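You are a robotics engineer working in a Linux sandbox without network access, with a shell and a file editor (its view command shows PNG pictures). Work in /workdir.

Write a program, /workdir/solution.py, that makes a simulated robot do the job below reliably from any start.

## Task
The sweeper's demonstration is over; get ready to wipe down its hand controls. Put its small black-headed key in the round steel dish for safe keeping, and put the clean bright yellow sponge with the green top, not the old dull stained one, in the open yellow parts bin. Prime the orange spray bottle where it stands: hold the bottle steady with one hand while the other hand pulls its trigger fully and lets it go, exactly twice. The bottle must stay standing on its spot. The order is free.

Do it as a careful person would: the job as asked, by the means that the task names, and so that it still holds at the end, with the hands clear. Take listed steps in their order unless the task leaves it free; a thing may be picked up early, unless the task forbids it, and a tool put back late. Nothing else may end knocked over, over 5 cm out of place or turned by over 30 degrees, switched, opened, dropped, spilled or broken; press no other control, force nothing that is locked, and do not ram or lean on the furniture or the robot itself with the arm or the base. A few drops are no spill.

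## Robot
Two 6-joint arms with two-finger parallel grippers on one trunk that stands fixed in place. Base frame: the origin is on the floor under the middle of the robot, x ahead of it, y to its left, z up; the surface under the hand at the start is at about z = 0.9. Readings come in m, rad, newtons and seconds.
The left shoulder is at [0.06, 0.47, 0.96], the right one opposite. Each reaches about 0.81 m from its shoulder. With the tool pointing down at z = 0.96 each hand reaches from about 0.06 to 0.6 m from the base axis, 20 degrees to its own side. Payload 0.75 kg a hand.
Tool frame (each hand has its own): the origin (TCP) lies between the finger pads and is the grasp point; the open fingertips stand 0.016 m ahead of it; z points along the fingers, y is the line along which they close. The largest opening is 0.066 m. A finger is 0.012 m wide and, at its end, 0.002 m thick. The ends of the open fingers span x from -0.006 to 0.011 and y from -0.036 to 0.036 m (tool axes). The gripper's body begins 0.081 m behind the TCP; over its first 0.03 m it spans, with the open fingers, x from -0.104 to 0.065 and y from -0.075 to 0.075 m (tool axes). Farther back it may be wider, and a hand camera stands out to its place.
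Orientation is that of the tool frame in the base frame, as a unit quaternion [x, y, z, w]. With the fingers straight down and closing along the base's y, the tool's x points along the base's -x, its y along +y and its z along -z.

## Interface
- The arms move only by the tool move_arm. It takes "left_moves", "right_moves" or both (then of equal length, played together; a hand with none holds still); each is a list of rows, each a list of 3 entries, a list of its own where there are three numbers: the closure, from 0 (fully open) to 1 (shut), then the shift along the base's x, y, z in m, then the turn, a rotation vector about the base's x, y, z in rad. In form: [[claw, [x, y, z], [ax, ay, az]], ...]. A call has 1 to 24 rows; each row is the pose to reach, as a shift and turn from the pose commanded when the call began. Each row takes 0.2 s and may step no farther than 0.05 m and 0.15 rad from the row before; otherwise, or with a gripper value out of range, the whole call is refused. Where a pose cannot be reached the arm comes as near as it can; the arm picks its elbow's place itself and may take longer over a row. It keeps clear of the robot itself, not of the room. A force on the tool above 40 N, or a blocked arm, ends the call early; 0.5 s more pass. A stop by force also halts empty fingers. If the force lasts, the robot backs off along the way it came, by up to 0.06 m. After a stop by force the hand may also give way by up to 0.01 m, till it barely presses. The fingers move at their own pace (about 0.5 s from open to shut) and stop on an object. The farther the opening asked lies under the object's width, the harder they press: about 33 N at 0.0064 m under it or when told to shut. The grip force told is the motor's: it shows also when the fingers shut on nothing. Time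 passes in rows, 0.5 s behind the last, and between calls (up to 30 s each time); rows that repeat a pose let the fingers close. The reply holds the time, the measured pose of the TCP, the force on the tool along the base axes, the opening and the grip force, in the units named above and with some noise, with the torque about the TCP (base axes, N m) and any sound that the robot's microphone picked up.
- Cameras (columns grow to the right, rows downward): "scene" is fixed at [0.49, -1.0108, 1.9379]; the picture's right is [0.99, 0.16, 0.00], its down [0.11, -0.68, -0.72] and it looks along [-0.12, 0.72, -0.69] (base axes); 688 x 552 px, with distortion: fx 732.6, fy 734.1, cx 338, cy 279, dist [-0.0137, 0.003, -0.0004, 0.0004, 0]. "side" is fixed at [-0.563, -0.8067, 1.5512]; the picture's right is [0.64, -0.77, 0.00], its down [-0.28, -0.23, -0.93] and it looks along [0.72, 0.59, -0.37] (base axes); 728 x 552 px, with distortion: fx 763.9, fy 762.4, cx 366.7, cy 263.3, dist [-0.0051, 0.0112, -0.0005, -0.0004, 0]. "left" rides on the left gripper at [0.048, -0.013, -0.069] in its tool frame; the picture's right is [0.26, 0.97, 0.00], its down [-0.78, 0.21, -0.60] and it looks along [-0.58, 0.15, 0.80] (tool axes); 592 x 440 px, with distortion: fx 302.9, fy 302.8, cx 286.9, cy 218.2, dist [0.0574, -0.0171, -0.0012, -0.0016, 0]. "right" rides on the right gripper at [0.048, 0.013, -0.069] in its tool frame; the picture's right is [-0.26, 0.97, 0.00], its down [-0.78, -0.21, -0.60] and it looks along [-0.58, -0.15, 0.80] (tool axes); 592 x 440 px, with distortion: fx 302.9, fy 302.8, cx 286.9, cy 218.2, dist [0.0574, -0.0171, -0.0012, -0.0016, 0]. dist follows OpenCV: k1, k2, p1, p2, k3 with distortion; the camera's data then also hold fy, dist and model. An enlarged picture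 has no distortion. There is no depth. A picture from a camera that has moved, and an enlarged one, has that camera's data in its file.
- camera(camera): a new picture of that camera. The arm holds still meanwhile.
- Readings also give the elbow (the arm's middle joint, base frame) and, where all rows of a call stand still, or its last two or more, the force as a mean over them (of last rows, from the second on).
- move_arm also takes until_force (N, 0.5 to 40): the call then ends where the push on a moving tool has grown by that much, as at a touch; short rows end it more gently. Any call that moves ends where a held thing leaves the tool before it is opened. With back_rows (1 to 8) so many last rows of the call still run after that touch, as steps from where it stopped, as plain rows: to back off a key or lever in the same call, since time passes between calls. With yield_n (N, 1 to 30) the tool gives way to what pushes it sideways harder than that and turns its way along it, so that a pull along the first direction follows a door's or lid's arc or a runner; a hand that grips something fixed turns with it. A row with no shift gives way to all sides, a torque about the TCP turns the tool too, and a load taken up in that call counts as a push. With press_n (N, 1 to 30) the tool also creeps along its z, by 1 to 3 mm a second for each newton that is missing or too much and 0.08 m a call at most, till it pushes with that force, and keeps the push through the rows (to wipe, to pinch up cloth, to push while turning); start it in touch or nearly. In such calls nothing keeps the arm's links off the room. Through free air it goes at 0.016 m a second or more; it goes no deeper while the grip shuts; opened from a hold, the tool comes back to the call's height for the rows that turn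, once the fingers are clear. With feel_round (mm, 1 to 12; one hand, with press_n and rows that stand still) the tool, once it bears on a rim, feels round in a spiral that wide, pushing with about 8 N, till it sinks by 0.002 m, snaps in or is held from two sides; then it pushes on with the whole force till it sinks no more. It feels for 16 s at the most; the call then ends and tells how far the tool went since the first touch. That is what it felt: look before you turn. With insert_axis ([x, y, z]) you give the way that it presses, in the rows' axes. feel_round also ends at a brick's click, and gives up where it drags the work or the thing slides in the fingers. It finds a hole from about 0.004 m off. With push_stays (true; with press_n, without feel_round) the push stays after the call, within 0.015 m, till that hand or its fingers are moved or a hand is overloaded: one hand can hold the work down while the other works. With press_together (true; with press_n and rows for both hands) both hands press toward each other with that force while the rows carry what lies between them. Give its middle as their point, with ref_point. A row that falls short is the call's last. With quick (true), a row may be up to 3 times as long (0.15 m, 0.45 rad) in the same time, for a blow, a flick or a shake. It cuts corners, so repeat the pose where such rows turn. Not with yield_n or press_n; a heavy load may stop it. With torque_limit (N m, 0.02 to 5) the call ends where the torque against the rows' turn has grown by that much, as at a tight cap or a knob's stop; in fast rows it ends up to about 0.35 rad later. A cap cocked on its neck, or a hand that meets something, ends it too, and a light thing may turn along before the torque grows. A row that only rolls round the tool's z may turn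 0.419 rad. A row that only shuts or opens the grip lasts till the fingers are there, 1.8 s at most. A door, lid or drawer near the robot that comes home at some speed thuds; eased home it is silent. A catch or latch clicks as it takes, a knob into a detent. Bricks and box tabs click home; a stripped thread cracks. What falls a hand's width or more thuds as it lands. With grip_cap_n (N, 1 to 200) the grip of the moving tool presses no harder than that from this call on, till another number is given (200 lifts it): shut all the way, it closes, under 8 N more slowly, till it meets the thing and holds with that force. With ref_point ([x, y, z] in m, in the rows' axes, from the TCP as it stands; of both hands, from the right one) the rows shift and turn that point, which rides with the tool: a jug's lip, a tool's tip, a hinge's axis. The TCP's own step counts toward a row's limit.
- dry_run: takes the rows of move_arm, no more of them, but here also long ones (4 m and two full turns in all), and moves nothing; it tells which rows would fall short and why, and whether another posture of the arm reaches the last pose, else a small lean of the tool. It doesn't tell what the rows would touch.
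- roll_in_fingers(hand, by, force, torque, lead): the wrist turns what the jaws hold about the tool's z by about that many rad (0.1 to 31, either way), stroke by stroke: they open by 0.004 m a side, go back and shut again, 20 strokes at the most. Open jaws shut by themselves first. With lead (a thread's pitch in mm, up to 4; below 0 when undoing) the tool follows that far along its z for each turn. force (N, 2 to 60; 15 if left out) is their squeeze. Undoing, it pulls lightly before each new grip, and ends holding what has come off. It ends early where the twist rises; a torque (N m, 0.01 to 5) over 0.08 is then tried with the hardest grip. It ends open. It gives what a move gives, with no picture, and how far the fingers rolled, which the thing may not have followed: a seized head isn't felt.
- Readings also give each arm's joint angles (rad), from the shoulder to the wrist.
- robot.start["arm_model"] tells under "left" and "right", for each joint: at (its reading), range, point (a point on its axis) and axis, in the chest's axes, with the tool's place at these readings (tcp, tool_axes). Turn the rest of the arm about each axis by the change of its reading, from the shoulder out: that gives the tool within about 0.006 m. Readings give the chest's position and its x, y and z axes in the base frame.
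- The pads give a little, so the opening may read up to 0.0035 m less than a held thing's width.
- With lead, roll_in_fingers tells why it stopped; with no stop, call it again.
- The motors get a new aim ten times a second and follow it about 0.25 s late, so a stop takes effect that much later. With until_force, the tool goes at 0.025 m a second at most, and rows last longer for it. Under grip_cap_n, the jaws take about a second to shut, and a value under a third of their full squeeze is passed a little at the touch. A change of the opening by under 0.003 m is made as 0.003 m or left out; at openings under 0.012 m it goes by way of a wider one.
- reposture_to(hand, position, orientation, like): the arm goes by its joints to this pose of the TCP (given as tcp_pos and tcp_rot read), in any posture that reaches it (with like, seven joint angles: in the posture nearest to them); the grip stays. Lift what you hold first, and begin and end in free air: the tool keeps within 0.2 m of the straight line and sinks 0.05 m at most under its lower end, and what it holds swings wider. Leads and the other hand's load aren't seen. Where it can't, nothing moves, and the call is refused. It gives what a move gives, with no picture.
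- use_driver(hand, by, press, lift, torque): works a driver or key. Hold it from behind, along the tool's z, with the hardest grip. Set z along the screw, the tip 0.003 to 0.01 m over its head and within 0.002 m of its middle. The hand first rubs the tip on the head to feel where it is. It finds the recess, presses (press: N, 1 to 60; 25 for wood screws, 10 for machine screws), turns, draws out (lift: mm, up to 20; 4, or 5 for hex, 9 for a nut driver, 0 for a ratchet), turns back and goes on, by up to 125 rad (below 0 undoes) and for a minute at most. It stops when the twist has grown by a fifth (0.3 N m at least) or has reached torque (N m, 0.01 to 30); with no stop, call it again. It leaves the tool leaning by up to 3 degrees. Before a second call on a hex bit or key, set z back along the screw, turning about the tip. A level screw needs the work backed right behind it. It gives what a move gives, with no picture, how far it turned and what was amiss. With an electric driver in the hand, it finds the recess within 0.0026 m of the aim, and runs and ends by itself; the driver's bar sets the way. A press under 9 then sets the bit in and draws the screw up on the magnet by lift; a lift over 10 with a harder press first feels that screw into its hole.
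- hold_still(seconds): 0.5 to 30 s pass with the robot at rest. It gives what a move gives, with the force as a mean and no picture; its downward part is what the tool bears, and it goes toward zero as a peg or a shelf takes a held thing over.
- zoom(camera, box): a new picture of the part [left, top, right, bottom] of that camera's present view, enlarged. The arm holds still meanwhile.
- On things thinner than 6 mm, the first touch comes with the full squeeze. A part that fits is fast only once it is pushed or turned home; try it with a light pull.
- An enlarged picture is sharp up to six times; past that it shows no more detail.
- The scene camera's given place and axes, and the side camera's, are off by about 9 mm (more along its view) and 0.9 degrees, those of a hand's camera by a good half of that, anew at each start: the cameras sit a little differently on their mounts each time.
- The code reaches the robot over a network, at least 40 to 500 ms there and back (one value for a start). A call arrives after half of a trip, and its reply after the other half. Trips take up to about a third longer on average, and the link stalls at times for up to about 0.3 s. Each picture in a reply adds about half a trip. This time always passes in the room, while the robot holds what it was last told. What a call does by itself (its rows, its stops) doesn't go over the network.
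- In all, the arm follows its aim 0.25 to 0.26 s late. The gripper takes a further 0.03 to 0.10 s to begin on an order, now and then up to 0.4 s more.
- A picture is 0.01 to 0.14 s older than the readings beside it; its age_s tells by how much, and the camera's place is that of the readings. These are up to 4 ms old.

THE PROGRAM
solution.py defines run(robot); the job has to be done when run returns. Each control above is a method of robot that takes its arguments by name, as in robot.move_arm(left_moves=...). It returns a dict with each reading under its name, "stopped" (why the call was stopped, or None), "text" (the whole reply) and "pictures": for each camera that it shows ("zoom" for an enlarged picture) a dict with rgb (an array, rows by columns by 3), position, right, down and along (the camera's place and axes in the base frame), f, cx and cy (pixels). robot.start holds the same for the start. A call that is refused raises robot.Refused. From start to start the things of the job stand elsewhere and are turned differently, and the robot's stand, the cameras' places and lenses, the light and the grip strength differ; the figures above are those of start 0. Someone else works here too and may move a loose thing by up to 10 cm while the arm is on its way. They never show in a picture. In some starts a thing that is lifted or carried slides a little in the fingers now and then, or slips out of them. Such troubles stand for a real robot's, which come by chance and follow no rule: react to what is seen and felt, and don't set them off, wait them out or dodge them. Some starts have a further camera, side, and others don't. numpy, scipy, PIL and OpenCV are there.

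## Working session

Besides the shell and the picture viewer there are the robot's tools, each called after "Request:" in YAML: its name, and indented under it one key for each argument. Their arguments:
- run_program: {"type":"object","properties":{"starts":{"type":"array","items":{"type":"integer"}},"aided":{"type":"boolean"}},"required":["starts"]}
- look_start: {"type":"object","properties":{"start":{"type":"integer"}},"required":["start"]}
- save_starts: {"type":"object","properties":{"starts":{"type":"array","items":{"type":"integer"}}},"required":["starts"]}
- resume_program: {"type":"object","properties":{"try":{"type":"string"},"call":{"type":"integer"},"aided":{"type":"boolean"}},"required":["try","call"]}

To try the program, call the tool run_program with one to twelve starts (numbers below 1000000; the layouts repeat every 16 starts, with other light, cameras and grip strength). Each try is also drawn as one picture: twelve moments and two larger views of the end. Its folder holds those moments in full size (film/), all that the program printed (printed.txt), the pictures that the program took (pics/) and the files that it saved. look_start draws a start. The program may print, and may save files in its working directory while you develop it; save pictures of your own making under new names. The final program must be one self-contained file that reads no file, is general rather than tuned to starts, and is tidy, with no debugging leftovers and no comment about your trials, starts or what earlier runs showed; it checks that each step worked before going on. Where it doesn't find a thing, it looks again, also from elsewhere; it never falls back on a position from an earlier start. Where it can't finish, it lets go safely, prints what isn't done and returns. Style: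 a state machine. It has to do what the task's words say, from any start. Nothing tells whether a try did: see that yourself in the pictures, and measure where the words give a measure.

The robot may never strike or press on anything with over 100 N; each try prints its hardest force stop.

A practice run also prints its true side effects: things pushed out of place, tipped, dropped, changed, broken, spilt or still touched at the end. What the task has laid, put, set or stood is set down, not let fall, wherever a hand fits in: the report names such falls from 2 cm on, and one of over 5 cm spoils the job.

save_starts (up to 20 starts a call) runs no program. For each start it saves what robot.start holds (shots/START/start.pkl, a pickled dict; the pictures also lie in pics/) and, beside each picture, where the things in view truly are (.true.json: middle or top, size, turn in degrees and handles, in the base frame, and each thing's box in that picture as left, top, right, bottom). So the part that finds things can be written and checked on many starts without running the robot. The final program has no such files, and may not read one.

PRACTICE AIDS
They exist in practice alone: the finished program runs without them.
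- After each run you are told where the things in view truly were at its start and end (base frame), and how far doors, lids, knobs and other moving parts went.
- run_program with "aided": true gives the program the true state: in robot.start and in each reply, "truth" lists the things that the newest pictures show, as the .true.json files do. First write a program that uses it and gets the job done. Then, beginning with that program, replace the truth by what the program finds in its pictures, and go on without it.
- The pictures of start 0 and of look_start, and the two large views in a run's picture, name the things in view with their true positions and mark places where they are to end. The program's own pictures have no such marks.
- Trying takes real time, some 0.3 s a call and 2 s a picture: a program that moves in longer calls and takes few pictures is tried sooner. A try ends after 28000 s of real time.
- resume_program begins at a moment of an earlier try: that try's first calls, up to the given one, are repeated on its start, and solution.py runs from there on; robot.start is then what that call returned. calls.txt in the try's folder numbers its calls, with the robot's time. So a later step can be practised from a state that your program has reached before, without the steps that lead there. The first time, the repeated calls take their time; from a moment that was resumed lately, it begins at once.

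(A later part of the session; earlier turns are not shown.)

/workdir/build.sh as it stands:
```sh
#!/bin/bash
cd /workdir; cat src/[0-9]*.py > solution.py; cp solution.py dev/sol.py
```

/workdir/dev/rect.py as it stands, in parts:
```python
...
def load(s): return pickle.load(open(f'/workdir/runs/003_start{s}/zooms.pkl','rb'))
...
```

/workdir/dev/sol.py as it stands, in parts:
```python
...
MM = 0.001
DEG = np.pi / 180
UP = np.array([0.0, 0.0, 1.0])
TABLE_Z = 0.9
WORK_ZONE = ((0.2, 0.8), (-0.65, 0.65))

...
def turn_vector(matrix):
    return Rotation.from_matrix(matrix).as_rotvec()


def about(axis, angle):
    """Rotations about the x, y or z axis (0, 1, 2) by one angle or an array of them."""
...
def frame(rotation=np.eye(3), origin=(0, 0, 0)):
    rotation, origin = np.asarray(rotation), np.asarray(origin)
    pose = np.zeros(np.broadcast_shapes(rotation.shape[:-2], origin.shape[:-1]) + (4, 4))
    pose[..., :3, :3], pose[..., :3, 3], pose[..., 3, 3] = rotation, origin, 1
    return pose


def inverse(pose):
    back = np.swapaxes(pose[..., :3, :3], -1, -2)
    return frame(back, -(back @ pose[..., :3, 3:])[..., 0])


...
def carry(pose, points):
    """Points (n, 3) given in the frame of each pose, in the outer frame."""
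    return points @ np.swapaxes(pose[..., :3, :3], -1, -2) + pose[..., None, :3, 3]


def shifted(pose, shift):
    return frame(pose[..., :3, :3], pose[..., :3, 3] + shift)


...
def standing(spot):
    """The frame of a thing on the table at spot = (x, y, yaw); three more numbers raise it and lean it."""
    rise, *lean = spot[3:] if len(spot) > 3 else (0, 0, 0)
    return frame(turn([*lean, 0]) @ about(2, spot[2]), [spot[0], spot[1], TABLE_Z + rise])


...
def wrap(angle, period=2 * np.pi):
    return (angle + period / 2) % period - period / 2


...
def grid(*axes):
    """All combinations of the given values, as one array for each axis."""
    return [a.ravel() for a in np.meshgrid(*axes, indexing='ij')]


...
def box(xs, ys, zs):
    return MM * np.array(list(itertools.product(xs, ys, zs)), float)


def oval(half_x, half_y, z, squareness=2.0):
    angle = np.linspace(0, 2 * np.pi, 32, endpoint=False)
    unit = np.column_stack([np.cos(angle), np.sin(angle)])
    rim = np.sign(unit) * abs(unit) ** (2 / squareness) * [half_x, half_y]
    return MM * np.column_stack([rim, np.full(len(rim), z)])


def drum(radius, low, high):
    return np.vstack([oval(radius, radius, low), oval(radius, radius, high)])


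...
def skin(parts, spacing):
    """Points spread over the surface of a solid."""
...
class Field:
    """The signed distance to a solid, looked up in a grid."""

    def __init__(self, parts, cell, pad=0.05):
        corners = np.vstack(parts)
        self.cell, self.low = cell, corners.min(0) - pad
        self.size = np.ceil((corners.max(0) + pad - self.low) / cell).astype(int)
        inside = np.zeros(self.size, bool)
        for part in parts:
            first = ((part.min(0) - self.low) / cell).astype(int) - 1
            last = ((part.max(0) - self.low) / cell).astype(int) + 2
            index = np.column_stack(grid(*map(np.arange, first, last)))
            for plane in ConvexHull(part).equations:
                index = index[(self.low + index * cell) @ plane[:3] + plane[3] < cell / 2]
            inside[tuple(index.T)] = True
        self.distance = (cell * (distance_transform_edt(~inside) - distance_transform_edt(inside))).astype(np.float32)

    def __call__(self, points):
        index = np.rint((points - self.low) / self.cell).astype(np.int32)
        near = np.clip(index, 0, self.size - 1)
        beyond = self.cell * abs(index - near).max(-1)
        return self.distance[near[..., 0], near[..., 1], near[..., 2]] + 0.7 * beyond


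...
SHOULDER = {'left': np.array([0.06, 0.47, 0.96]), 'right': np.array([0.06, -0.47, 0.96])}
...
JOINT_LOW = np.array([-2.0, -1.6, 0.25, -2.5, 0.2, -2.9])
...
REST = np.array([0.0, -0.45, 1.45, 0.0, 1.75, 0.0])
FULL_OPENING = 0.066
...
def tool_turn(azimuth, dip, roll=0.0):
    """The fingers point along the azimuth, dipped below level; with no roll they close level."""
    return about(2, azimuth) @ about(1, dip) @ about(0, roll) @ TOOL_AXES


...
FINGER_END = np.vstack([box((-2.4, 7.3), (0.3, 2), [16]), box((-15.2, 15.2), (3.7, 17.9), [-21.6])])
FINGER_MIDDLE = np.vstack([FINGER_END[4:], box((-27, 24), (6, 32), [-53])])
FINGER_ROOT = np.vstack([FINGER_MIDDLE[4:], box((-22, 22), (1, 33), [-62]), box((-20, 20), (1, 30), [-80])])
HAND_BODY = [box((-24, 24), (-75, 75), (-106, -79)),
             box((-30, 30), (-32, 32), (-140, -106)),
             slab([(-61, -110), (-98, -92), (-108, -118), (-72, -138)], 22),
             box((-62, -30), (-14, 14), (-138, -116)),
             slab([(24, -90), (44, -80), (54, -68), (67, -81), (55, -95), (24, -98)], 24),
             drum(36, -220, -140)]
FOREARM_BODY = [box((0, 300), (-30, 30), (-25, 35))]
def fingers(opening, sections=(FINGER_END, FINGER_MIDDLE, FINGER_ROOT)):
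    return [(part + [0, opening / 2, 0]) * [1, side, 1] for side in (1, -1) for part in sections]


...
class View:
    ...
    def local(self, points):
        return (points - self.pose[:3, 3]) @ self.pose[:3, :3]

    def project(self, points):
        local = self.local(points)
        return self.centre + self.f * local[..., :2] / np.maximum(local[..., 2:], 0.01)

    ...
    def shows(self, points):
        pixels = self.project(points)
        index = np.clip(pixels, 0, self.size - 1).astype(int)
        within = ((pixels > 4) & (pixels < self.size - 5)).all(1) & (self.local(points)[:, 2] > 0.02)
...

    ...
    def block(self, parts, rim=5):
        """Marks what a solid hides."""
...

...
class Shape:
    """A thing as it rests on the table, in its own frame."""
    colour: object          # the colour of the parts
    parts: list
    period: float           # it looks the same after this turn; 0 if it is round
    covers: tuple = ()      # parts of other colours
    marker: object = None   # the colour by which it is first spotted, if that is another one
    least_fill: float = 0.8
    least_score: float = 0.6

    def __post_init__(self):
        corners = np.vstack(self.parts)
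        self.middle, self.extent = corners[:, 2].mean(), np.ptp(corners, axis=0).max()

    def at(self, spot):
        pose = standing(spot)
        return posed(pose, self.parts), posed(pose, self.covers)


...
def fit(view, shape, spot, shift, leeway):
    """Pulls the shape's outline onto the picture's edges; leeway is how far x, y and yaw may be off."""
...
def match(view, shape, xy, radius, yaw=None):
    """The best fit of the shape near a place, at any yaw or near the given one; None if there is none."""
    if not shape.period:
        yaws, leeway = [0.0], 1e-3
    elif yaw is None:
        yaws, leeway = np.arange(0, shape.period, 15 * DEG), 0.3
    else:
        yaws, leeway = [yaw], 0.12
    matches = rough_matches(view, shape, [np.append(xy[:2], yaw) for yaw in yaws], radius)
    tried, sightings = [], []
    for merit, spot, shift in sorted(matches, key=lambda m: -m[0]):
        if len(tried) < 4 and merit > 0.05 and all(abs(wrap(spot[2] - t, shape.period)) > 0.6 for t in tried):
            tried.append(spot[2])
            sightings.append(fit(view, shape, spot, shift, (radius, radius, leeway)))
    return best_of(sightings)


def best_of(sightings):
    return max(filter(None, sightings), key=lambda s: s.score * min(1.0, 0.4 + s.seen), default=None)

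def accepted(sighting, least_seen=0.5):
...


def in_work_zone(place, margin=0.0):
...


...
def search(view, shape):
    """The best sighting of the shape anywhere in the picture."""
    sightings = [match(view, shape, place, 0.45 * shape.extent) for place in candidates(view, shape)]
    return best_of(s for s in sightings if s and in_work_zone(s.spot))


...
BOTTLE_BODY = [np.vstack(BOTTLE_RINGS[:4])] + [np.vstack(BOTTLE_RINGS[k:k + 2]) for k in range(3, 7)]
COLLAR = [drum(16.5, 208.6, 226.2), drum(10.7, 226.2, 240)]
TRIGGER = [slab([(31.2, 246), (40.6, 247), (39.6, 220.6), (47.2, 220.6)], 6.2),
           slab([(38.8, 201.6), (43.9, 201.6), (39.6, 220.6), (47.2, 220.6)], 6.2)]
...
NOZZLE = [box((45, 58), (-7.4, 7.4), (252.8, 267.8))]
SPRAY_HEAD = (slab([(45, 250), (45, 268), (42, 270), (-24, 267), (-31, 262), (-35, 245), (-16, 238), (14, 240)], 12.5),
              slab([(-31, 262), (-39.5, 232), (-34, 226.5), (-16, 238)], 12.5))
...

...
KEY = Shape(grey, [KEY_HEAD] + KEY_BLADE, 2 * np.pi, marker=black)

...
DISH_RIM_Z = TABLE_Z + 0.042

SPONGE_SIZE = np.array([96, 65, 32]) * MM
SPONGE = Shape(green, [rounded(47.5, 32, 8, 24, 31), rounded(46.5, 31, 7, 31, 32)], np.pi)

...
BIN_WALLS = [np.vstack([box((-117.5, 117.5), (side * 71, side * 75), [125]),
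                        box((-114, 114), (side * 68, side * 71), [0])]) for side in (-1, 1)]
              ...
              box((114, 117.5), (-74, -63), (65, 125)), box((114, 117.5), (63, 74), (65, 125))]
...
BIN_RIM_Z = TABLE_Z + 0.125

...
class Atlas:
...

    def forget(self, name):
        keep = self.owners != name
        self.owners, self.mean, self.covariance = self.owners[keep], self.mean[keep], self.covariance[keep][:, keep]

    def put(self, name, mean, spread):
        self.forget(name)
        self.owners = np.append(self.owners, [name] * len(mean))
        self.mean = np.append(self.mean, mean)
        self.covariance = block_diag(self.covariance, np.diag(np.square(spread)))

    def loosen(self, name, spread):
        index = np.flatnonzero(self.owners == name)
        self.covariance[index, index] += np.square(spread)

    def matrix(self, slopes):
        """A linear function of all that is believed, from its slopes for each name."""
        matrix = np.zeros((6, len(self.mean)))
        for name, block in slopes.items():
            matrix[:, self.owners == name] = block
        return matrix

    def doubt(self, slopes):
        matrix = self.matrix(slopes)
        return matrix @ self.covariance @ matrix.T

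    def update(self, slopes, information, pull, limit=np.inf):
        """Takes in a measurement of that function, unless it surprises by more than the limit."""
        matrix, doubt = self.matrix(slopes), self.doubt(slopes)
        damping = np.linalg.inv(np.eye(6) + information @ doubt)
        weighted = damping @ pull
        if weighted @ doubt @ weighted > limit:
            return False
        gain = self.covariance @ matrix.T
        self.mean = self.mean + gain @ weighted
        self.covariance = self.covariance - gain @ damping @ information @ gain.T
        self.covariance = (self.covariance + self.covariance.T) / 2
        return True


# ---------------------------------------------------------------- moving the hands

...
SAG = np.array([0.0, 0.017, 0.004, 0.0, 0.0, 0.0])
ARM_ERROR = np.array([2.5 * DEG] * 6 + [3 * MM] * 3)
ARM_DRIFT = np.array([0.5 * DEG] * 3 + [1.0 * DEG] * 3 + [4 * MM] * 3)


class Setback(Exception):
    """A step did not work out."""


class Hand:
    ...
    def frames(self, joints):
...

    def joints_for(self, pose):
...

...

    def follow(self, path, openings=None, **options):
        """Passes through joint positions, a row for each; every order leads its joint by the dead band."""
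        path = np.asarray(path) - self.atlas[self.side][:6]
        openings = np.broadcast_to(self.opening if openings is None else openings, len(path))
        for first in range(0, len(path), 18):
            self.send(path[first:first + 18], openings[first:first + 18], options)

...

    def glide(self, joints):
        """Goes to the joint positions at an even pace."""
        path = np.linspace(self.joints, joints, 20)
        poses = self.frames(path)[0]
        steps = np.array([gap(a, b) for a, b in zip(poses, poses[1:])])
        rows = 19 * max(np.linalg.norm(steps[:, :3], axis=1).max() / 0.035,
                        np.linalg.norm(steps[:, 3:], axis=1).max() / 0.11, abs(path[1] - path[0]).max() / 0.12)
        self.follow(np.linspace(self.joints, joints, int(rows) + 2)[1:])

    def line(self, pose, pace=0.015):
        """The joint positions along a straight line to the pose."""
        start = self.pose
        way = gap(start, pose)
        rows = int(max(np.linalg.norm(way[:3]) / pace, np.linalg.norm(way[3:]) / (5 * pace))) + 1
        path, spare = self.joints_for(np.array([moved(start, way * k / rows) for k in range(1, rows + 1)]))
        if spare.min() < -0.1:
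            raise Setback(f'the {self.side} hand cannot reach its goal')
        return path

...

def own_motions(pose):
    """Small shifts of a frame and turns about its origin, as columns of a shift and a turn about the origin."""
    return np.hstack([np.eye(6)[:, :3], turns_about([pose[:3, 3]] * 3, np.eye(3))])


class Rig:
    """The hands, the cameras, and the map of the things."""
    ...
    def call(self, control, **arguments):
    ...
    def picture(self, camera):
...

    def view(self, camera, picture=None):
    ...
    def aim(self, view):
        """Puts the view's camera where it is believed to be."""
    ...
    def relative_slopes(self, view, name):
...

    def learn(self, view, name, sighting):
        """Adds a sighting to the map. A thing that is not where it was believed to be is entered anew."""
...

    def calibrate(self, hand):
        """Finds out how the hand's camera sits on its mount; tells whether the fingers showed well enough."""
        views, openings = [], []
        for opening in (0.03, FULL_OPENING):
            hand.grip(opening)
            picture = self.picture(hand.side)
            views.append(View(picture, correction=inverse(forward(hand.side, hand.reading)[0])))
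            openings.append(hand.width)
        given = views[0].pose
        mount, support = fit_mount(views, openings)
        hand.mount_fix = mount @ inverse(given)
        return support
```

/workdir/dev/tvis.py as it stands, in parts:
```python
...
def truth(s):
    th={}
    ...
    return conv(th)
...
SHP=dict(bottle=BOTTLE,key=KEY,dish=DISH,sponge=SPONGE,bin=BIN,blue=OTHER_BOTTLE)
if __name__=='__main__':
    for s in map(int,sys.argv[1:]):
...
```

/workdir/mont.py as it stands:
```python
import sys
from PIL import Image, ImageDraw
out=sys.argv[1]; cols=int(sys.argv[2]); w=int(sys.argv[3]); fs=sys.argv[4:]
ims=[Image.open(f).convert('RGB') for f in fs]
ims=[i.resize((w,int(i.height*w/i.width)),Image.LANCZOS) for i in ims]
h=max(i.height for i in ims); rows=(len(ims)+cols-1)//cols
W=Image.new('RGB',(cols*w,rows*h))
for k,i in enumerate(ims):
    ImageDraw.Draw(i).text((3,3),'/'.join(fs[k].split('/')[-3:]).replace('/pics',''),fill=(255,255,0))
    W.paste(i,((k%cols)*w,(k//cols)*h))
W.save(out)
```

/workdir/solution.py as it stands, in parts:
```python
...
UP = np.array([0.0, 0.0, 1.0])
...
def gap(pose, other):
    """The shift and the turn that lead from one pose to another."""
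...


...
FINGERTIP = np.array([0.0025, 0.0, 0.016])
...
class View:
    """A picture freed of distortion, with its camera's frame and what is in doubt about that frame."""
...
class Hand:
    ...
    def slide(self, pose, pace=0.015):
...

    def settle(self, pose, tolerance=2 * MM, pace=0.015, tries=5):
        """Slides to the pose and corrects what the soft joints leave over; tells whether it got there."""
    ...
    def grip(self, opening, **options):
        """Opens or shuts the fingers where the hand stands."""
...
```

```bash
cd /workdir && python - <<'EOF'
h=open('src/60_hand.py').read()
h=h.replace('''ARM_ERROR = np.array([2.5 * DEG] * 6 + [3 * MM] * 3)
ARM_DRIFT = np.array([0.5 * DEG] * 3 + [1.0 * DEG] * 3 + [4 * MM] * 3)''','''ARM_ERROR = np.array([1.2 * DEG] * 3 + [2.8 * DEG] * 3 + [4 * MM] * 3)
ARM_DRIFT = np.array([0.2 * DEG] * 3 + [0.35 * DEG] * 3 + [3.5 * MM] * 3)''')
a=h.index('    def glide'); b=h.index('    def line')
h=h[:a]+'''    def paced(self, waypoints):
        """Joint positions from here through the waypoints, an even row apart."""
        path = [self.joints]
        for goal in waypoints:
            poses = self.frames(np.linspace(path[-1], goal, 11))[0]
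            shift = np.linalg.norm(np.diff(poses[:, :3, 3], axis=0), axis=1).max()
            swing = np.linalg.norm(turn_vector(poses[1:, :3, :3] @ inverse(poses[:-1])[:, :3, :3]), axis=1).max()
            rows = int(max(10 * shift / 0.03, 10 * swing / 0.11, abs(goal - path[-1]).max() / 0.12)) + 1
            path.extend(np.linspace(path[-1], goal, rows + 1)[1:])
        return np.array(path)

    def travel(self, goal):
        """Goes to the joint positions by the lowest of several routes that keeps clear of everything."""
        lift = np.eye(6)[1]
        routes = [(first + last + 2 * len(via), [self.joints - first * lift, *via, goal - last * lift, goal])
                  for first, last in itertools.product((0, 0.07, 0.15, 0.28, 0.5), repeat=2) for via in ([], [REST])]
        best = (0.012, None)
        for _, waypoints in sorted(routes, key=lambda route: route[0]):
            path = self.paced(waypoints)
            if (path < np.minimum(JOINT_LOW, path[0]) - 0.05).any():
                continue
            clear = self.clearance(path, self.width, floor=0.02)
            tcp = self.frames(path)[0][:, :3, 3]
            from_ends = [clear[k] + 0.25 * np.linalg.norm(tcp - tcp[k], axis=1) for k in (0, -1)]
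            lack = (np.minimum(np.minimum(*from_ends) - 2 * MM, ROUTE_MARGIN) - clear).max()
            if lack < best[0]:
                best = (lack, path)
            if lack <= 0:
                break
        if best[1] is None:
            raise Setback(f'the {self.side} hand has no clear route')
        path = best[1]
        self.follow(path[1:][abs(np.diff(path, axis=0)).max(1) > 0])

'''+h[b:]
h=h.replace('''    def follow(self''','''    def clearance(self, joints, opening, touching=(), floor=-1.0):
        """How far the arm stays from the things and the other arm at each of these joint positions.

        The fingers and their load may touch the things named, and come down to the floor, a height over the table.
        """
        tool, forearm = self.frames(joints)
        body = np.concatenate([carry(tool, HAND_SKIN), carry(forearm, FOREARM_SKIN)], 1)
        tips = carry(tool, np.vstack([finger_skin(opening)] + [skin([part], 0.01) for part in self.load]))
        return np.minimum.reduce([self.rig.distance(body, self), body[..., 2].min(1) - TABLE_Z - CLUTTER_HEIGHT,
                                  self.rig.distance(tips, self, touching) + FINGER_ALLOWANCE,
                                  tips[..., 2].min(1) - TABLE_Z - floor])

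    def ranked(self, poses, costs, stages, margin, count=1, **conditions):
        """The best of the tool poses as (cost, index), counting reach and clearance at each stage (a shift) too."""
        joints, spare = self.joints_for(np.array([shifted(poses, stage) for stage in stages]))
        spare = spare.min(0)
        costs = costs + 4 * np.maximum(0.25 - spare, 0) + 0.04 * abs(joints[0] - REST)[:, 3:].sum(1)
        order = [k for k in np.argsort(costs) if spare[k] > 0.02]
        found = []
        for first in range(0, len(order), 40):
            chunk = order[first:first + 40]
            if len(found) >= count and costs[chunk[0]] > found[count - 1][0]:
                break
            clear = np.min([self.clearance(stage[chunk], **conditions) for stage in joints], 0)
            found = sorted(found + [(costs[k] + crowding(c, margin), k) for k, c in zip(chunk, clear) if c > margin / 4])
        return found[:count]

    def choose(self, poses, costs, stages, margin, **conditions):
        for _, index in self.ranked(poses, costs, stages, margin, **conditions):
            return poses[index]
        raise Setback(f'the {self.side} hand finds no room to work')

    def follow(self''')
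h=h.replace('''

class Setback''','''ROUTE_MARGIN = 0.035
CLUTTER_HEIGHT = 0.03
FINGER_ALLOWANCE = 0.006


def crowding(clearance, margin):
    """The cost of less clearance than is wished for."""
    return 4 * np.maximum(1 - clearance / margin, 0) ** 2


class Setback''')
open('src/60_hand.py','w').write(h)

r=open('src/20_robot.py').read()
r=r.rstrip('\n')+'''


def finger_skin(opening):
    points = FINGER_SKIN + [0, opening / 2, 0]
    return np.vstack([points, points * [1, -1, 1]])


FINGER_SKIN = skin([FINGER_END, FINGER_MIDDLE, FINGER_ROOT], 8 * MM)
HAND_SKIN = np.vstack([skin(HAND_BODY[:-1], 8 * MM), skin(HAND_BODY[-1:], 20 * MM)])
FOREARM_SKIN = skin(FOREARM_BODY, 30 * MM)
ARM_FIELDS = (Field(HAND_BODY + fingers(0.04), 4 * MM), Field(FOREARM_BODY, 8 * MM))


'''
open('src/20_robot.py','w').write(r)

g=open('src/10_geometry.py').read()
a=g.index('    def __call__')
g=g[:a]+'''    def nearest(self, pose, points):
        """The least distance of each row of points from the solid at the pose; FAR at the most."""
        index = ((points - pose[:3, 3]) @ pose[:3, :3] - self.low) / self.cell + 0.5
        near = ((index >= 0) & (index < self.size)).all(-1)
        distances = np.full(near.shape, FAR)
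        distances[near] = self.distance[tuple(index[near].astype(int).T)]
        return np.minimum(distances.min(-1), FAR)


'''
g=g.replace("def __init__(self, parts, cell, pad=0.05):","def __init__(self, parts, cell):").replace("corners.min(0) - pad","corners.min(0) - FAR").replace("corners.max(0) + pad","corners.max(0) + FAR").replace("TABLE_Z = 0.9\n","FAR = 0.05\nTABLE_Z = 0.9\n")
open('src/10_geometry.py','w').write(g)

v=open('src/30_vision.py').read()
v=v.replace('''        yaws, leeway = [yaw], 0.12
''','''        yaws, leeway = np.arange(yaw, yaw + shape.period - 1, np.pi), 0.12
''').replace('''            sightings.append(fit(view, shape, spot, shift, (radius, radius, leeway)))
''','''            sightings.append(fit(view, shape, spot, shift, (radius, radius, leeway)))
            if sightings[-1] and yaw is not None and spot[2] != yaw:
                sightings[-1].score -= 0.05
''').replace('''    least_fill: float = 0.8''','''    field: Field = None     # of all that a hand must keep clear of
    least_fill: float = 0.8''')
open('src/30_vision.py','w').write(v)

t=open('src/40_things.py').read()
t=t.replace('''BOTTLE = Shape(orange, BOTTLE_BODY + COLLAR + TRIGGER + NOZZLE, 2 * np.pi, SPRAY_HEAD, least_fill=0.5)
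OTHER_BOTTLE = Shape(blue, BOTTLE_BODY, np.pi, least_fill=0.5, least_score=0.45)''','''BOTTLE_TOP = COLLAR + TRIGGER + NOZZLE
BOTTLE = Shape(orange, BOTTLE_BODY + BOTTLE_TOP, 2 * np.pi, SPRAY_HEAD, least_fill=0.5,
               field=Field([*BOTTLE_BODY, *BOTTLE_TOP, *SPRAY_HEAD], 2.5 * MM))
OTHER_BOTTLE = Shape(blue, BOTTLE_BODY, np.pi, least_fill=0.5, least_score=0.45,
                     field=Field([np.vstack([oval(62, 36, 0, 3), oval(62, 36, 120, 3), oval(66, 28, 275, 3)])], 5 * MM))''')
t=t.replace('''DISH = Shape(steel, [drum(73, 40, 42)], 0, least_score=0.5)
DISH_RIM_Z = TABLE_Z + 0.042''','''DISH_WALL = np.vstack([box((58, 62), (-12, 12), [0]), box((69, 75), (-15, 15), [42])])
DISH = Shape(steel, [drum(73, 40, 42)], 0, least_score=0.5,
             field=Field(list(carry(frame(about(2, np.arange(16) * np.pi / 8)), DISH_WALL)), 3 * MM))''')
t=t.replace('''32)], np.pi)''','''32)], np.pi,
               field=Field([box((-48, 48), (-33, 33), (0, 32))], 4 * MM))''')
t=t.replace('''BIN = Shape(yellow, BIN_WALLS, 2 * np.pi)
BIN_RIM_Z = TABLE_Z + 0.125''','''BIN_SIDES = BIN_WALLS[:3] + BIN_WALLS[5:6]
BIN = Shape(yellow, BIN_WALLS, 2 * np.pi, field=Field(BIN_SIDES + [part * [-1, 1, 1] for part in BIN_SIDES[2:]], 2.5 * MM))

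# The shapes in which each thing may be found.
THINGS = {'bottle': [BOTTLE], 'bin': [BIN], 'dish': [DISH], 'other bottle': [OTHER_BOTTLE],
          'sponge': [SPONGE], 'key': [KEY]}''')
open('src/40_things.py','w').write(t)

r=open('src/70_rig.py').read()
r=r.replace('''    def calibrate(self''','''    def forget(self, name):
        self.shapes.pop(name, None)
        self.atlas.forget(name)

    def frame_of(self, name):
        return standing(self.atlas[name])

    def distance(self, points, hand, ignored=()):
        """The least distance of each row of points from the mapped things and from the other arm."""
        solids = [(shape.field, self.frame_of(name)) for name, shape in self.shapes.items()
                  if shape.field and name not in ignored]
        for other in self.hands.values():
            if other is not hand:
                solids += zip(ARM_FIELDS, other.frames(other.joints))
        return np.min([field.nearest(pose, points) for field, pose in solids], 0)

    def refit(self, view, name):
        """Looks for a mapped thing where it is believed to be; also tells how much of it should be in sight."""
        shape, spot = self.shapes[name], self.atlas[name]
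        in_sight = view.shows(np.vstack(shape.at(spot)[0])).mean()
        if in_sight < 0.15:
            return None, in_sight
        spread = np.sqrt(np.trace(self.atlas.doubt(self.relative_slopes(view, name))[:2, :2]))
        return match(view, shape, spot, min(0.01 + 2.5 * spread, 0.06), spot[2]), in_sight

    def closer(self, view, shape, place):
        """An enlarged view of a small thing at the place, or the view itself if it shows enough."""
        middle = np.append(place[:2], TABLE_Z)
        pixels = shape.extent * view.f / view.local(middle)[2]
        if pixels > 60:
            return view
        half = max(2.2 * pixels, 55)
        centre = np.clip(view.project(middle), half, view.size - half)
        window = [int(value) for value in (*(centre - half), *(centre + half))]
        return self.view(view.camera, self.call('zoom', camera=view.camera, box=window)['pictures']['zoom'])

    def seek(self, view, name):
        """Searches the whole view for a thing and maps it; tells whether it was found."""
        for shape in THINGS[name]:
            for sighting in search(view, shape)[:3]:
                source = view
                if shape.marker and sighting.score > 0.3:
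                    source = self.closer(view, shape, sighting.spot)
                    sighting = match(source, shape, sighting.spot, shape.extent / 2)
                if accepted(sighting):
                    self.learn(source, name, sighting)
                    self.aim(view)
                    return True
        return False

    def study(self, view, wanted=()):
        """Brings the map up to date from a view, the nearest things first. Gives the names of those seen."""
        def remoteness(name):
            if name not in self.shapes:
                return np.inf
            return np.linalg.norm(view.local(np.append(self.atlas[name][:2], TABLE_Z + self.shapes[name].middle)))

        seen = set()
        for name in sorted(THINGS, key=remoteness):
            sighting, in_sight = self.refit(view, name) if name in self.shapes else (None, 1.0)
            if accepted(sighting, 0.12 if name in wanted else 0.3):
                self.learn(view, name, sighting)
            elif not (name in wanted or name in FIXTURES and in_sight > 0.5) or not self.seek(view, name):
                continue
            seen.add(name)
            if name in FIXTURES:
                view.block(sum(self.shapes[name].at(self.atlas[name]), []), rim=0)
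        return seen

    def look(self, camera, *wanted):
        return self.study(self.view(camera), wanted)

    def vantage(self, hand, target, distance, like=None):
        """Joint positions from which the hand's camera sees a point from about that distance."""
        like = hand.joints if like is None else like
        ahead = np.arctan2(*(target - SHOULDER[hand.side])[1::-1])
        azimuth, dip, roll, scale = grid(ahead + np.arange(-60, 61, 30) * DEG, np.arange(30, 91, 10) * DEG,
                                         np.arange(-180, 180, 20) * DEG, (1.0, 1.2, 1.5))
        turns = tool_turn(azimuth, dip, roll)
        ahead_of_tool = CAMERA_AT + np.outer(distance * scale, CAMERA_CLEAR_RAY)
        poses = frame(turns, target - (turns @ ahead_of_tool[..., None])[..., 0])
        costs = 0.25 * abs(hand.joints_for(poses)[0] - like).sum(1) + 2 * (scale - 1) + 1 + (turns @ CAMERA_CLEAR_RAY)[:, 2]
        eyes = carry(poses, CAMERA_AT[None])
        sight_lines = target + (eyes - target) * np.linspace(0.3, 1, 12)[:, None]
        costs += crowding(self.distance(sight_lines, hand), 0.03)
        pose = hand.choose(poses, costs, [0], ROUTE_MARGIN + 0.01, opening=FULL_OPENING, floor=0.02)
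        return hand.joints_for(pose)[0]

    def calibrate(self''')
r=r.replace('''        hand.mount_fix = mount @ inverse(given)
        return support''','''        hand.mount_fix = mount @ inverse(given)
        if support > 0.6:
            self.study(self.view(hand.side, picture))
        return support > 0.6''')
r=r.replace('''

def own_motions''','''CAMERA_AT = np.array([0.048, 0.0, -0.069])
CAMERA_CLEAR_RAY = np.array([-np.sin(21 * DEG), 0.0, np.cos(21 * DEG)])


def own_motions''',1)
open('src/70_rig.py','w').write(r)
t=open('src/40_things.py').read()
t=t.replace('''[KEY]}''','''[KEY]}
FIXTURES = ('bottle', 'bin', 'dish', 'other bottle')''')
open('src/40_things.py','w').write(t)
v=open('src/30_vision.py').read()
v=v.replace('''    """The best sighting of the shape anywhere in the picture."""''','''    """The sightings of the shape anywhere in the picture, the best first."""''').replace('''    return best_of(s for s in sightings if s and in_work_zone(s.spot))''','''    return sorted((s for s in sightings if s and in_work_zone(s.spot)), key=worth, reverse=True)''').replace('''    return best_of(sightings)


def best_of(sightings):
    return max(filter(None, sightings), key=lambda s: s.score * min(1.0, 0.4 + s.seen), default=None)''','''    return max(filter(None, sightings), key=worth, default=None)


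def worth(sighting):
    return sighting.score * min(1.0, 0.4 + sighting.seen)''')
open('src/30_vision.py','w').write(v)
EOF
./build.sh; cd dev; cat > fakebot.py <<'EOF'
"""kinematic stand-in: follows rows exactly, no pictures"""
from sol import *
import pickle
from tvis import truth,SHP
class Fake:
    Refused=KeyError
    def __init__(s,n):
        s.start=pickle.load(open(f'/workdir/shots/{n}/start.pkl','rb'))
def rig_for(n):
    rig=Rig(Fake(n)); T=truth(n)
    for k,sp in T.items():
        name='other bottle' if k=='blue' else k
        rig.shapes[name]=SHP[k]; rig.atlas.put(name,sp,(.002,.002,.01))
    for h in rig.hands.values():
        def follow(path,openings=None,h=h,**o): h.reading=np.array(path[-1]); h.rows=len(path)
        h.follow=follow
    return rig,T
if __name__=='__main__':
    import time
    for n in range(16):
        t=time.time(); rig,T=rig_for(n); h=rig.hands['right']; s=T['sponge']; d=s[:2]-SHOULDER['right'][:2]
        q=rig.vantage(h,np.append(s[:2],0.92),0.22); h.travel(q)
        print(n,'reach %.3f'%np.linalg.norm(d),'long axis vs radial %.0f'%(wrap(s[2]-np.arctan2(d[1],d[0]),np.pi)/DEG),q.round(2),h.rows,'%.1fs'%(time.time()-t))
EOF
time python fakebot.py
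```

```text
0 reach 0.459 long axis vs radial -63 [ 0.89  0.24  1.27 -0.    1.63  0.  ] 15 0.0s
1 reach 0.596 long axis vs radial -87 [ 0.7   0.58  0.76  0.    1.63 -0.  ] 18 0.0s
2 reach 0.492 long axis vs radial 83 [ 0.8   0.37  1.08 -0.    1.7   0.  ] 15 0.0s
3 reach 0.608 long axis vs radial -64 [ 0.52  0.67  0.61 -0.    1.69  0.  ] 16 0.0s
4 reach 0.606 long axis vs radial -84 [ 0.5   0.65  0.64  0.    1.68 -0.  ] 15 0.0s
5 reach 0.493 long axis vs radial -85 [ 0.57  0.37  1.07  0.    1.7  -0.  ] 13 0.0s
6 reach 0.503 long axis vs radial -68 [ 0.72  0.41  1.01 -0.    1.72  0.  ] 15 0.0s
7 reach 0.569 long axis vs radial 82 [ 0.71  0.45  0.99  0.    1.53 -0.  ] 16 0.0s
8 reach 0.528 long axis vs radial 23 [0.62 0.28 1.25 0.   1.44 0.  ] 13 0.0s
9 reach 0.594 long axis vs radial -81 [ 0.74  0.57  0.78 -0.    1.62  0.  ] 17 0.0s
10 reach 0.604 long axis vs radial 29 [ 0.77  0.63  0.67 -0.    1.66 -0.  ] 20 0.0s
11 reach 0.652 long axis vs radial 37 [ 1.06  0.74  0.72 -0.68  1.53 -0.04] 24 0.0s
12 reach 0.630 long axis vs radial -46 [ 0.68  0.55  0.88 -0.2   1.43 -0.07] 17 0.0s
13 reach 0.579 long axis vs radial 63 [ 0.85  0.49  0.91 -0.    1.56 -0.  ] 18 0.0s
14 reach 0.635 long axis vs radial 11 [ 0.55  0.48  1.   -0.    1.31  0.  ] 16 0.0s
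15 reach 0.543 long axis vs radial -31 [ 0.84  0.34  1.16 -0.    1.47 -0.  ] 18 0.0s
real	0m1.735s
user	0m1.678s
sys	0m0.138s
```

```bash
cd /workdir && cat > /tmp/exp.py <<'EOF'

import pickle,sys
sys.path.insert(0,'/workdir/dev')
def run(robot):
    rig=Rig(robot); h=rig.hands['right']
    for c in rig.fixed_cameras: print(c,rig.study(rig.view(c,robot.start['pictures'][c]),['sponge']))
    print(rig.calibrate(h))
    def tr(tag):
        r=robot.camera(camera='right'); t=[t for t in r['truth'] if t['name']=='sponge']
        c=np.array(t[0]['corners']) if t else np.zeros((4,3))
        print('  ',tag,'w %.4f'%h.width,t and t[0]['centre'],c[:,2].round(3),'tcp',h.pose[:3,3].round(4))
    def zoom():
        v=View(robot.start['pictures']['scene']); c=v.project(h.pose[:3,3]); robot.zoom(camera='scene',box=[int(c[0]-70),int(c[1]-70),int(c[0]+70),int(c[1]+70)])
    for tag,off,roll,opening,z in [('exact',0,0,.066,.012),('off2',.002,0,.066,.012),('off5',.005,0,.066,.012),('roll12',0,12,.066,.014),('pinch',0,0,.045,.022),('off10',.010,0,.066,.016)]:
      try:
        h.travel(rig.vantage(h,np.append(rig.atlas['sponge'][:2],0.92),0.22)); print(tag,rig.look('right','sponge'))
        S=rig.frame_of('sponge'); flip,pitch=grid([0,np.pi],np.array([-10,0,10])*DEG)
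        R=about(2,flip)@about(0,roll*DEG)@tool_turn(0,np.pi/2+pitch); rel=frame(R,np.array([0,off,z])-R@FINGERTIP)
        P=h.choose(S@rel,abs(pitch),[0,0.05*UP],0.015,opening=0.066,touching=['sponge']); rel=inverse(S)@P
        h.travel(h.joints_for(shifted(P,0.05*UP))[0]); h.grip(opening)
        for up in (0.05,0.028,0.028):
            h.settle(shifted(rig.frame_of('sponge')@rel,up*UP),1.2*MM); a=gap(h.pose,rig.frame_of('sponge')@rel); s=rig.look('right','sponge'); b=gap(h.pose,rig.frame_of('sponge')@rel)
            print('  ',up,s,(h.pose[:3,:3].T@a[:3]*1000).round(1),(h.pose[:3,:3].T@b[:3]*1000).round(1),(b[3:]/DEG).round(1))
        P=rig.frame_of('sponge')@rel; tr('before')
        h.slide(P,0.004); tr('down'); print('  miss',(h.pose[:3,:3].T@gap(h.pose,P)[:3]*1000).round(1)); zoom()
        h.grip(0.0,grip_cap_n=8); tr('shut'); 
        h.slide(shifted(P,0.04*UP)); tr('lift'); zoom()
        h.slide(P); h.grip(0.066); tr('open'); h.slide(shifted(P,0.05*UP)); tr('away')
      except Setback as e:
        print('setback',e); h.grip(0.066); h.slide(shifted(h.pose,0.05*UP))
EOF
./build.sh; cat /tmp/exp.py >> solution.py
```

```text
(no output)
```

Request:
run_program:
  starts: [8]
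  aided: true

```text
start 8: the program ran to its end; ended at 136 s after 166 calls; force stops 0; side effects: none; picture: runs/008_start8/film.png
truly, at the start (base frame, m): sweeper key middle [0.52, 0.149, 0.903], turned -180.0 degrees; steel parts dish middle [0.562, 0.313, 0.921], turned -66.0 degrees; sponge middle [0.49, -0.164, 0.916]; parts bin middle [0.543, -0.396, 0.962], turned -37.0 degrees; degreaser spray middle [0.56, 0.01, 1.035], turned 72.0 degrees; degreaser spray trigger middle [0.549, -0.025, 1.125], turned to -0.0 degrees (shut 0.0, open 20.0); glass cleaner spray trigger middle [0.736, -0.483, 1.125], turned to -0.0 degrees (shut 0.0, open 20.0)
truly, at the end (base frame, m): sweeper key middle [0.52, 0.149, 0.903], turned -180.0 degrees; steel parts dish middle [0.562, 0.313, 0.921], turned -66.0 degrees; sponge middle [0.485, -0.151, 0.916]; parts bin middle [0.543, -0.396, 0.962], turned -37.0 degrees; degreaser spray middle [0.56, 0.01, 1.035], turned 72.0 degrees; degreaser spray trigger middle [0.549, -0.025, 1.125], turned to -0.0 degrees (shut 0.0, open 20.0); microfibre cloth middle [0.858, -0.142, 0.903], its own corners [[0.976, -0.028, 0.903], [0.752, -0.023, 0.904], [0.745, -0.249, 0.903], [0.969, -0.254, 0.904]], 100% lying open; glass cleaner spray trigger middle [0.736, -0.483, 1.125], turned to -0.0 degrees (shut 0.0, open 20.0); glass cleaner spray middle [0.77, -0.47, 1.035], turned 20.0 degrees
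truly, parts that move: degreaser spray trigger turns from 0 (shut) to 20 (open) degrees: -0 at the start, -0 to -0 on the way, -0 at the end; glass cleaner spray trigger turns from 0 (shut) to 20 (open) degrees: -0 at the start, -0 to -0 on the way, -0 at the end
0.925 0.929] tcp [ 0.485  -0.1489  0.9352]
   away w 0.0660 [0.483, -0.157, 0.916] [0.917 0.929 0.903 0.903] tcp [ 0.4917 -0.1577  0.9733]
roll12 {'sponge', 'dish', 'bottle'}
   0.05 {'sponge'} [ 0.8 -9.7 48.1] [ 0.9 -9.  48.7] [-0.2  0.3  0.4]
   0.028 {'sponge'} [-0.6 -6.3 25.6] [-0.5 -6.2 25.8] [ 0.3 -0.1  0.2]
   0.028 {'sponge'} [ 0.3 -6.1 27.4] [ 0.3 -6.1 27.3] [0.2 0.  0.3]
   before w 0.0660 [0.483, -0.157, 0.916] [0.903 0.903 0.917 0.929] tcp [ 0.4957 -0.1581  0.9577]
   down w 0.0660 [0.483, -0.157, 0.916] [0.903 0.903 0.903 0.903] tcp [ 0.495  -0.1582  0.9292]
  miss [-0.2 -0.7 -0.6]
   shut w 0.0440 [0.482, -0.156, 0.917] [0.93  0.93  0.903 0.903] tcp [ 0.495  -0.1582  0.9297]
   lift w 0.0425 [0.483, -0.156, 0.954] [0.944 0.943 0.964 0.965] tcp [ 0.4968 -0.1578  0.971 ]
   open w 0.0657 [0.483, -0.159, 0.916] [0.929 0.929 0.903 0.903] tcp [ 0.4958 -0.1597  0.9274]
   away w 0.0657 [0.482, -0.158, 0.964] [0.952 0.951 0.976 0.976] tcp [ 0.496  -0.1591  0.9762]
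pinch {'dish'}
   0.05 set() [-1.2  0.1 50. ] [-1.2  0.1 50. ] [ 0.2 -0.2  0.1]
   0.028 set() [-0.2  0.5 28.7] [-0.2  0.5 28.7] [-0.2  0.2  0.1]
   0.028 set() [-0.2  0.5 28.7] [-0.2  0.5 28.7] [-0.2  0.2  0.1]
   before w 0.0453 [0.484, -0.158, 0.954] [0.95  0.95  0.958 0.958] tcp [ 0.4932 -0.1574  0.9667]
   down w 0.0453 [0.483, -0.158, 0.927] [0.924 0.923 0.931 0.932] tcp [ 0.4914 -0.1574  0.9394]
  miss [-1.3 -1.1  1.4]
   shut w 0.0437 [0.483, -0.158, 0.927] [0.923 0.922 0.93  0.931] tcp [ 0.4912 -0.1571  0.9394]
   lift w 0.0437 [0.484, -0.158, 0.967] [0.963 0.962 0.97  0.971] tcp [ 0.492  -0.1572  0.9796]
   open w 0.0657 [0.485, -0.16, 0.919] [0.909 0.909 0.928 0.928] tcp [ 0.4926 -0.1577  0.9378]
   away w 0.0657 [0.489, -0.154, 0.916] [0.929 0.903 0.929 0.929] tcp [ 0.4926 -0.1572  0.9858]
off10 {'sponge', 'dish', 'bottle'}
   0.05 {'sponge'} [ 0.7  0.1 51. ] [ 0.5  0.3 51. ] [-0.2  0.1  0.1]
   0.028 {'sponge'} [-0.5 -0.5 28.6] [-0.5 -0.4 28.7] [-0.  -0.   0.2]
   0.028 {'sponge'} [-0.5 -0.5 28.7] [-0.5 -0.4 28.7] [-0.1 -0.1  0.4]
   before w 0.0657 [0.489, -0.154, 0.916] [0.929 0.903 0.929 0.929] tcp [ 0.4833 -0.1509  0.9607]
   down w 0.0660 [0.49, -0.154, 0.916] [0.917 0.928 0.905 0.906] tcp [ 0.4839 -0.1509  0.9385]
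  miss [-0.1  0.2  6.5]
   shut w 0.0285 [0.488, -0.153, 0.916] [0.906 0.906 0.903 0.903] tcp [ 0.4844 -0.1517  0.9364]
setback the right hand was stopped (stopped in row 3 (right hand): the held thing left the tool; the commanded pose is now the measured one)
```

```bash
cd /workdir && head -36 runs/008_start8/printed.txt; ls runs/008_start8/pics/*zoom*.png; python mont.py /tmp/a.png 4 420 runs/008_start8/pics/*zoom*.png
```

```text
scene {'sponge', 'dish', 'bin', 'bottle'}
side {'dish', 'bin', 'bottle'}
True
exact {'sponge'}
   0.05 {'sponge'} [-0.1  0.2 50.9] [ 1.4  0.2 51. ] [-0.1  0.3  0.3]
   0.028 {'sponge'} [-0.6 -0.  29.1] [-0.4 -0.3 29.2] [ 0.1 -0.   0.2]
   0.028 {'sponge'} [ 0.3  0.4 28.1] [ 0.3  0.5 28.2] [-0.2  0.2  0.1]
   before w 0.0660 [0.49, -0.164, 0.916] [0.903 0.903 0.903 0.917] tcp [ 0.4954 -0.1595  0.9562]
   down w 0.0660 [0.49, -0.164, 0.916] [0.903 0.903 0.929 0.917] tcp [ 0.4949 -0.1599  0.931 ]
  miss [-0.5  0.2  3. ]
   shut w 0.0443 [0.49, -0.164, 0.916] [0.904 0.904 0.903 0.903] tcp [ 0.495  -0.1603  0.9294]
   lift w 0.0412 [0.489, -0.163, 0.95] [0.937 0.937 0.937 0.937] tcp [ 0.4943 -0.1591  0.967 ]
   open w 0.0660 [0.489, -0.163, 0.916] [0.903 0.903 0.903 0.917] tcp [ 0.4949 -0.159   0.9327]
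   away w 0.0660 [0.489, -0.163, 0.916] [0.903 0.903 0.903 0.917] tcp [ 0.4943 -0.1585  0.9728]
off2 {'sponge', 'dish', 'bottle'}
   0.05 {'sponge'} [ 0.8 -0.  50.9] [ 1.3  0.  51.9] [-0.1  0.3 -0.4]
   0.028 {'sponge'} [-1.8 -0.1 28.9] [-1.7 -0.2 28.9] [ 0.2 -0.2 -0.2]
   0.028 {'sponge'} [ 0.1 -0.4 28.3] [ 0.1 -0.4 28.6] [-0.3 -0.   0.2]
   before w 0.0660 [0.489, -0.163, 0.916] [0.903 0.903 0.903 0.917] tcp [ 0.492  -0.1576  0.9566]
   down w 0.0660 [0.491, -0.164, 0.918] [0.928 0.928 0.909 0.909] tcp [ 0.4924 -0.1585  0.9325]
  miss [-0.5  0.5  4.5]
   shut w 0.0440 [0.491, -0.164, 0.916] [0.903 0.918 0.907 0.906] tcp [ 0.4929 -0.1599  0.9285]
setback the right hand was stopped (stopped in row 3 (right hand): the held thing left the tool; the commanded pose is now the measured one)
off5 {'sponge', 'dish', 'bottle'}
   0.05 {'sponge'} [ 0.6  0.1 49.6] [ 0.5  1.1 49.8] [ 0.1  0.1 -0.1]
   0.028 {'sponge'} [-0.   0.2 27.9] [ 0.1  0.7 28. ] [-0.   0.2 -0.1]
   0.028 {'sponge'} [ 0.1  0.7 28. ] [ 0.1  0.8 28. ] [-0.1  0.2 -0.2]
   before w 0.0660 [0.485, -0.16, 0.916] [0.903 0.903 0.903 0.917] tcp [ 0.4896 -0.1552  0.956 ]
   down w 0.0660 [0.487, -0.16, 0.917] [0.928 0.928 0.909 0.91 ] tcp [ 0.4899 -0.1555  0.9305]
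  miss [-0.1  1.1  2.5]
   shut w 0.0357 [0.486, -0.16, 0.916] [0.903 0.903 0.908 0.908] tcp [ 0.4899 -0.1562  0.9305]
   lift w 0.0267 [0.486, -0.161, 0.94] [0.942 0.94  0.939 0.941] tcp [ 0.4867 -0.1553  0.9655]
   open w 0.0657 [0.494, -0.162, 0.922] [0.923 0.922 0.925 0.929] tcp [ 0.485  -0.1489  0.9352]
   away w 0.0660 [0.483, -0.157, 0.916] [0.917 0.929 0.903 0.903] tcp [ 0.4917 -0.1577  0.9733]
roll12 {'sponge', 'dish', 'bottle'}
   0.05 {'sponge'} [ 0.8 -9.7 48.1] [ 0.9 -9.  48.7] [-0.2  0.3  0.4]
runs/008_start8/pics/024_zoom.png
runs/008_start8/pics/029_zoom.png
runs/008_start8/pics/056_zoom.png
runs/008_start8/pics/083_zoom.png
runs/008_start8/pics/089_zoom.png
runs/008_start8/pics/119_zoom.png
runs/008_start8/pics/124_zoom.png
runs/008_start8/pics/149_zoom.png
runs/008_start8/pics/155_zoom.png
runs/008_start8/pics/183_zoom.png
```

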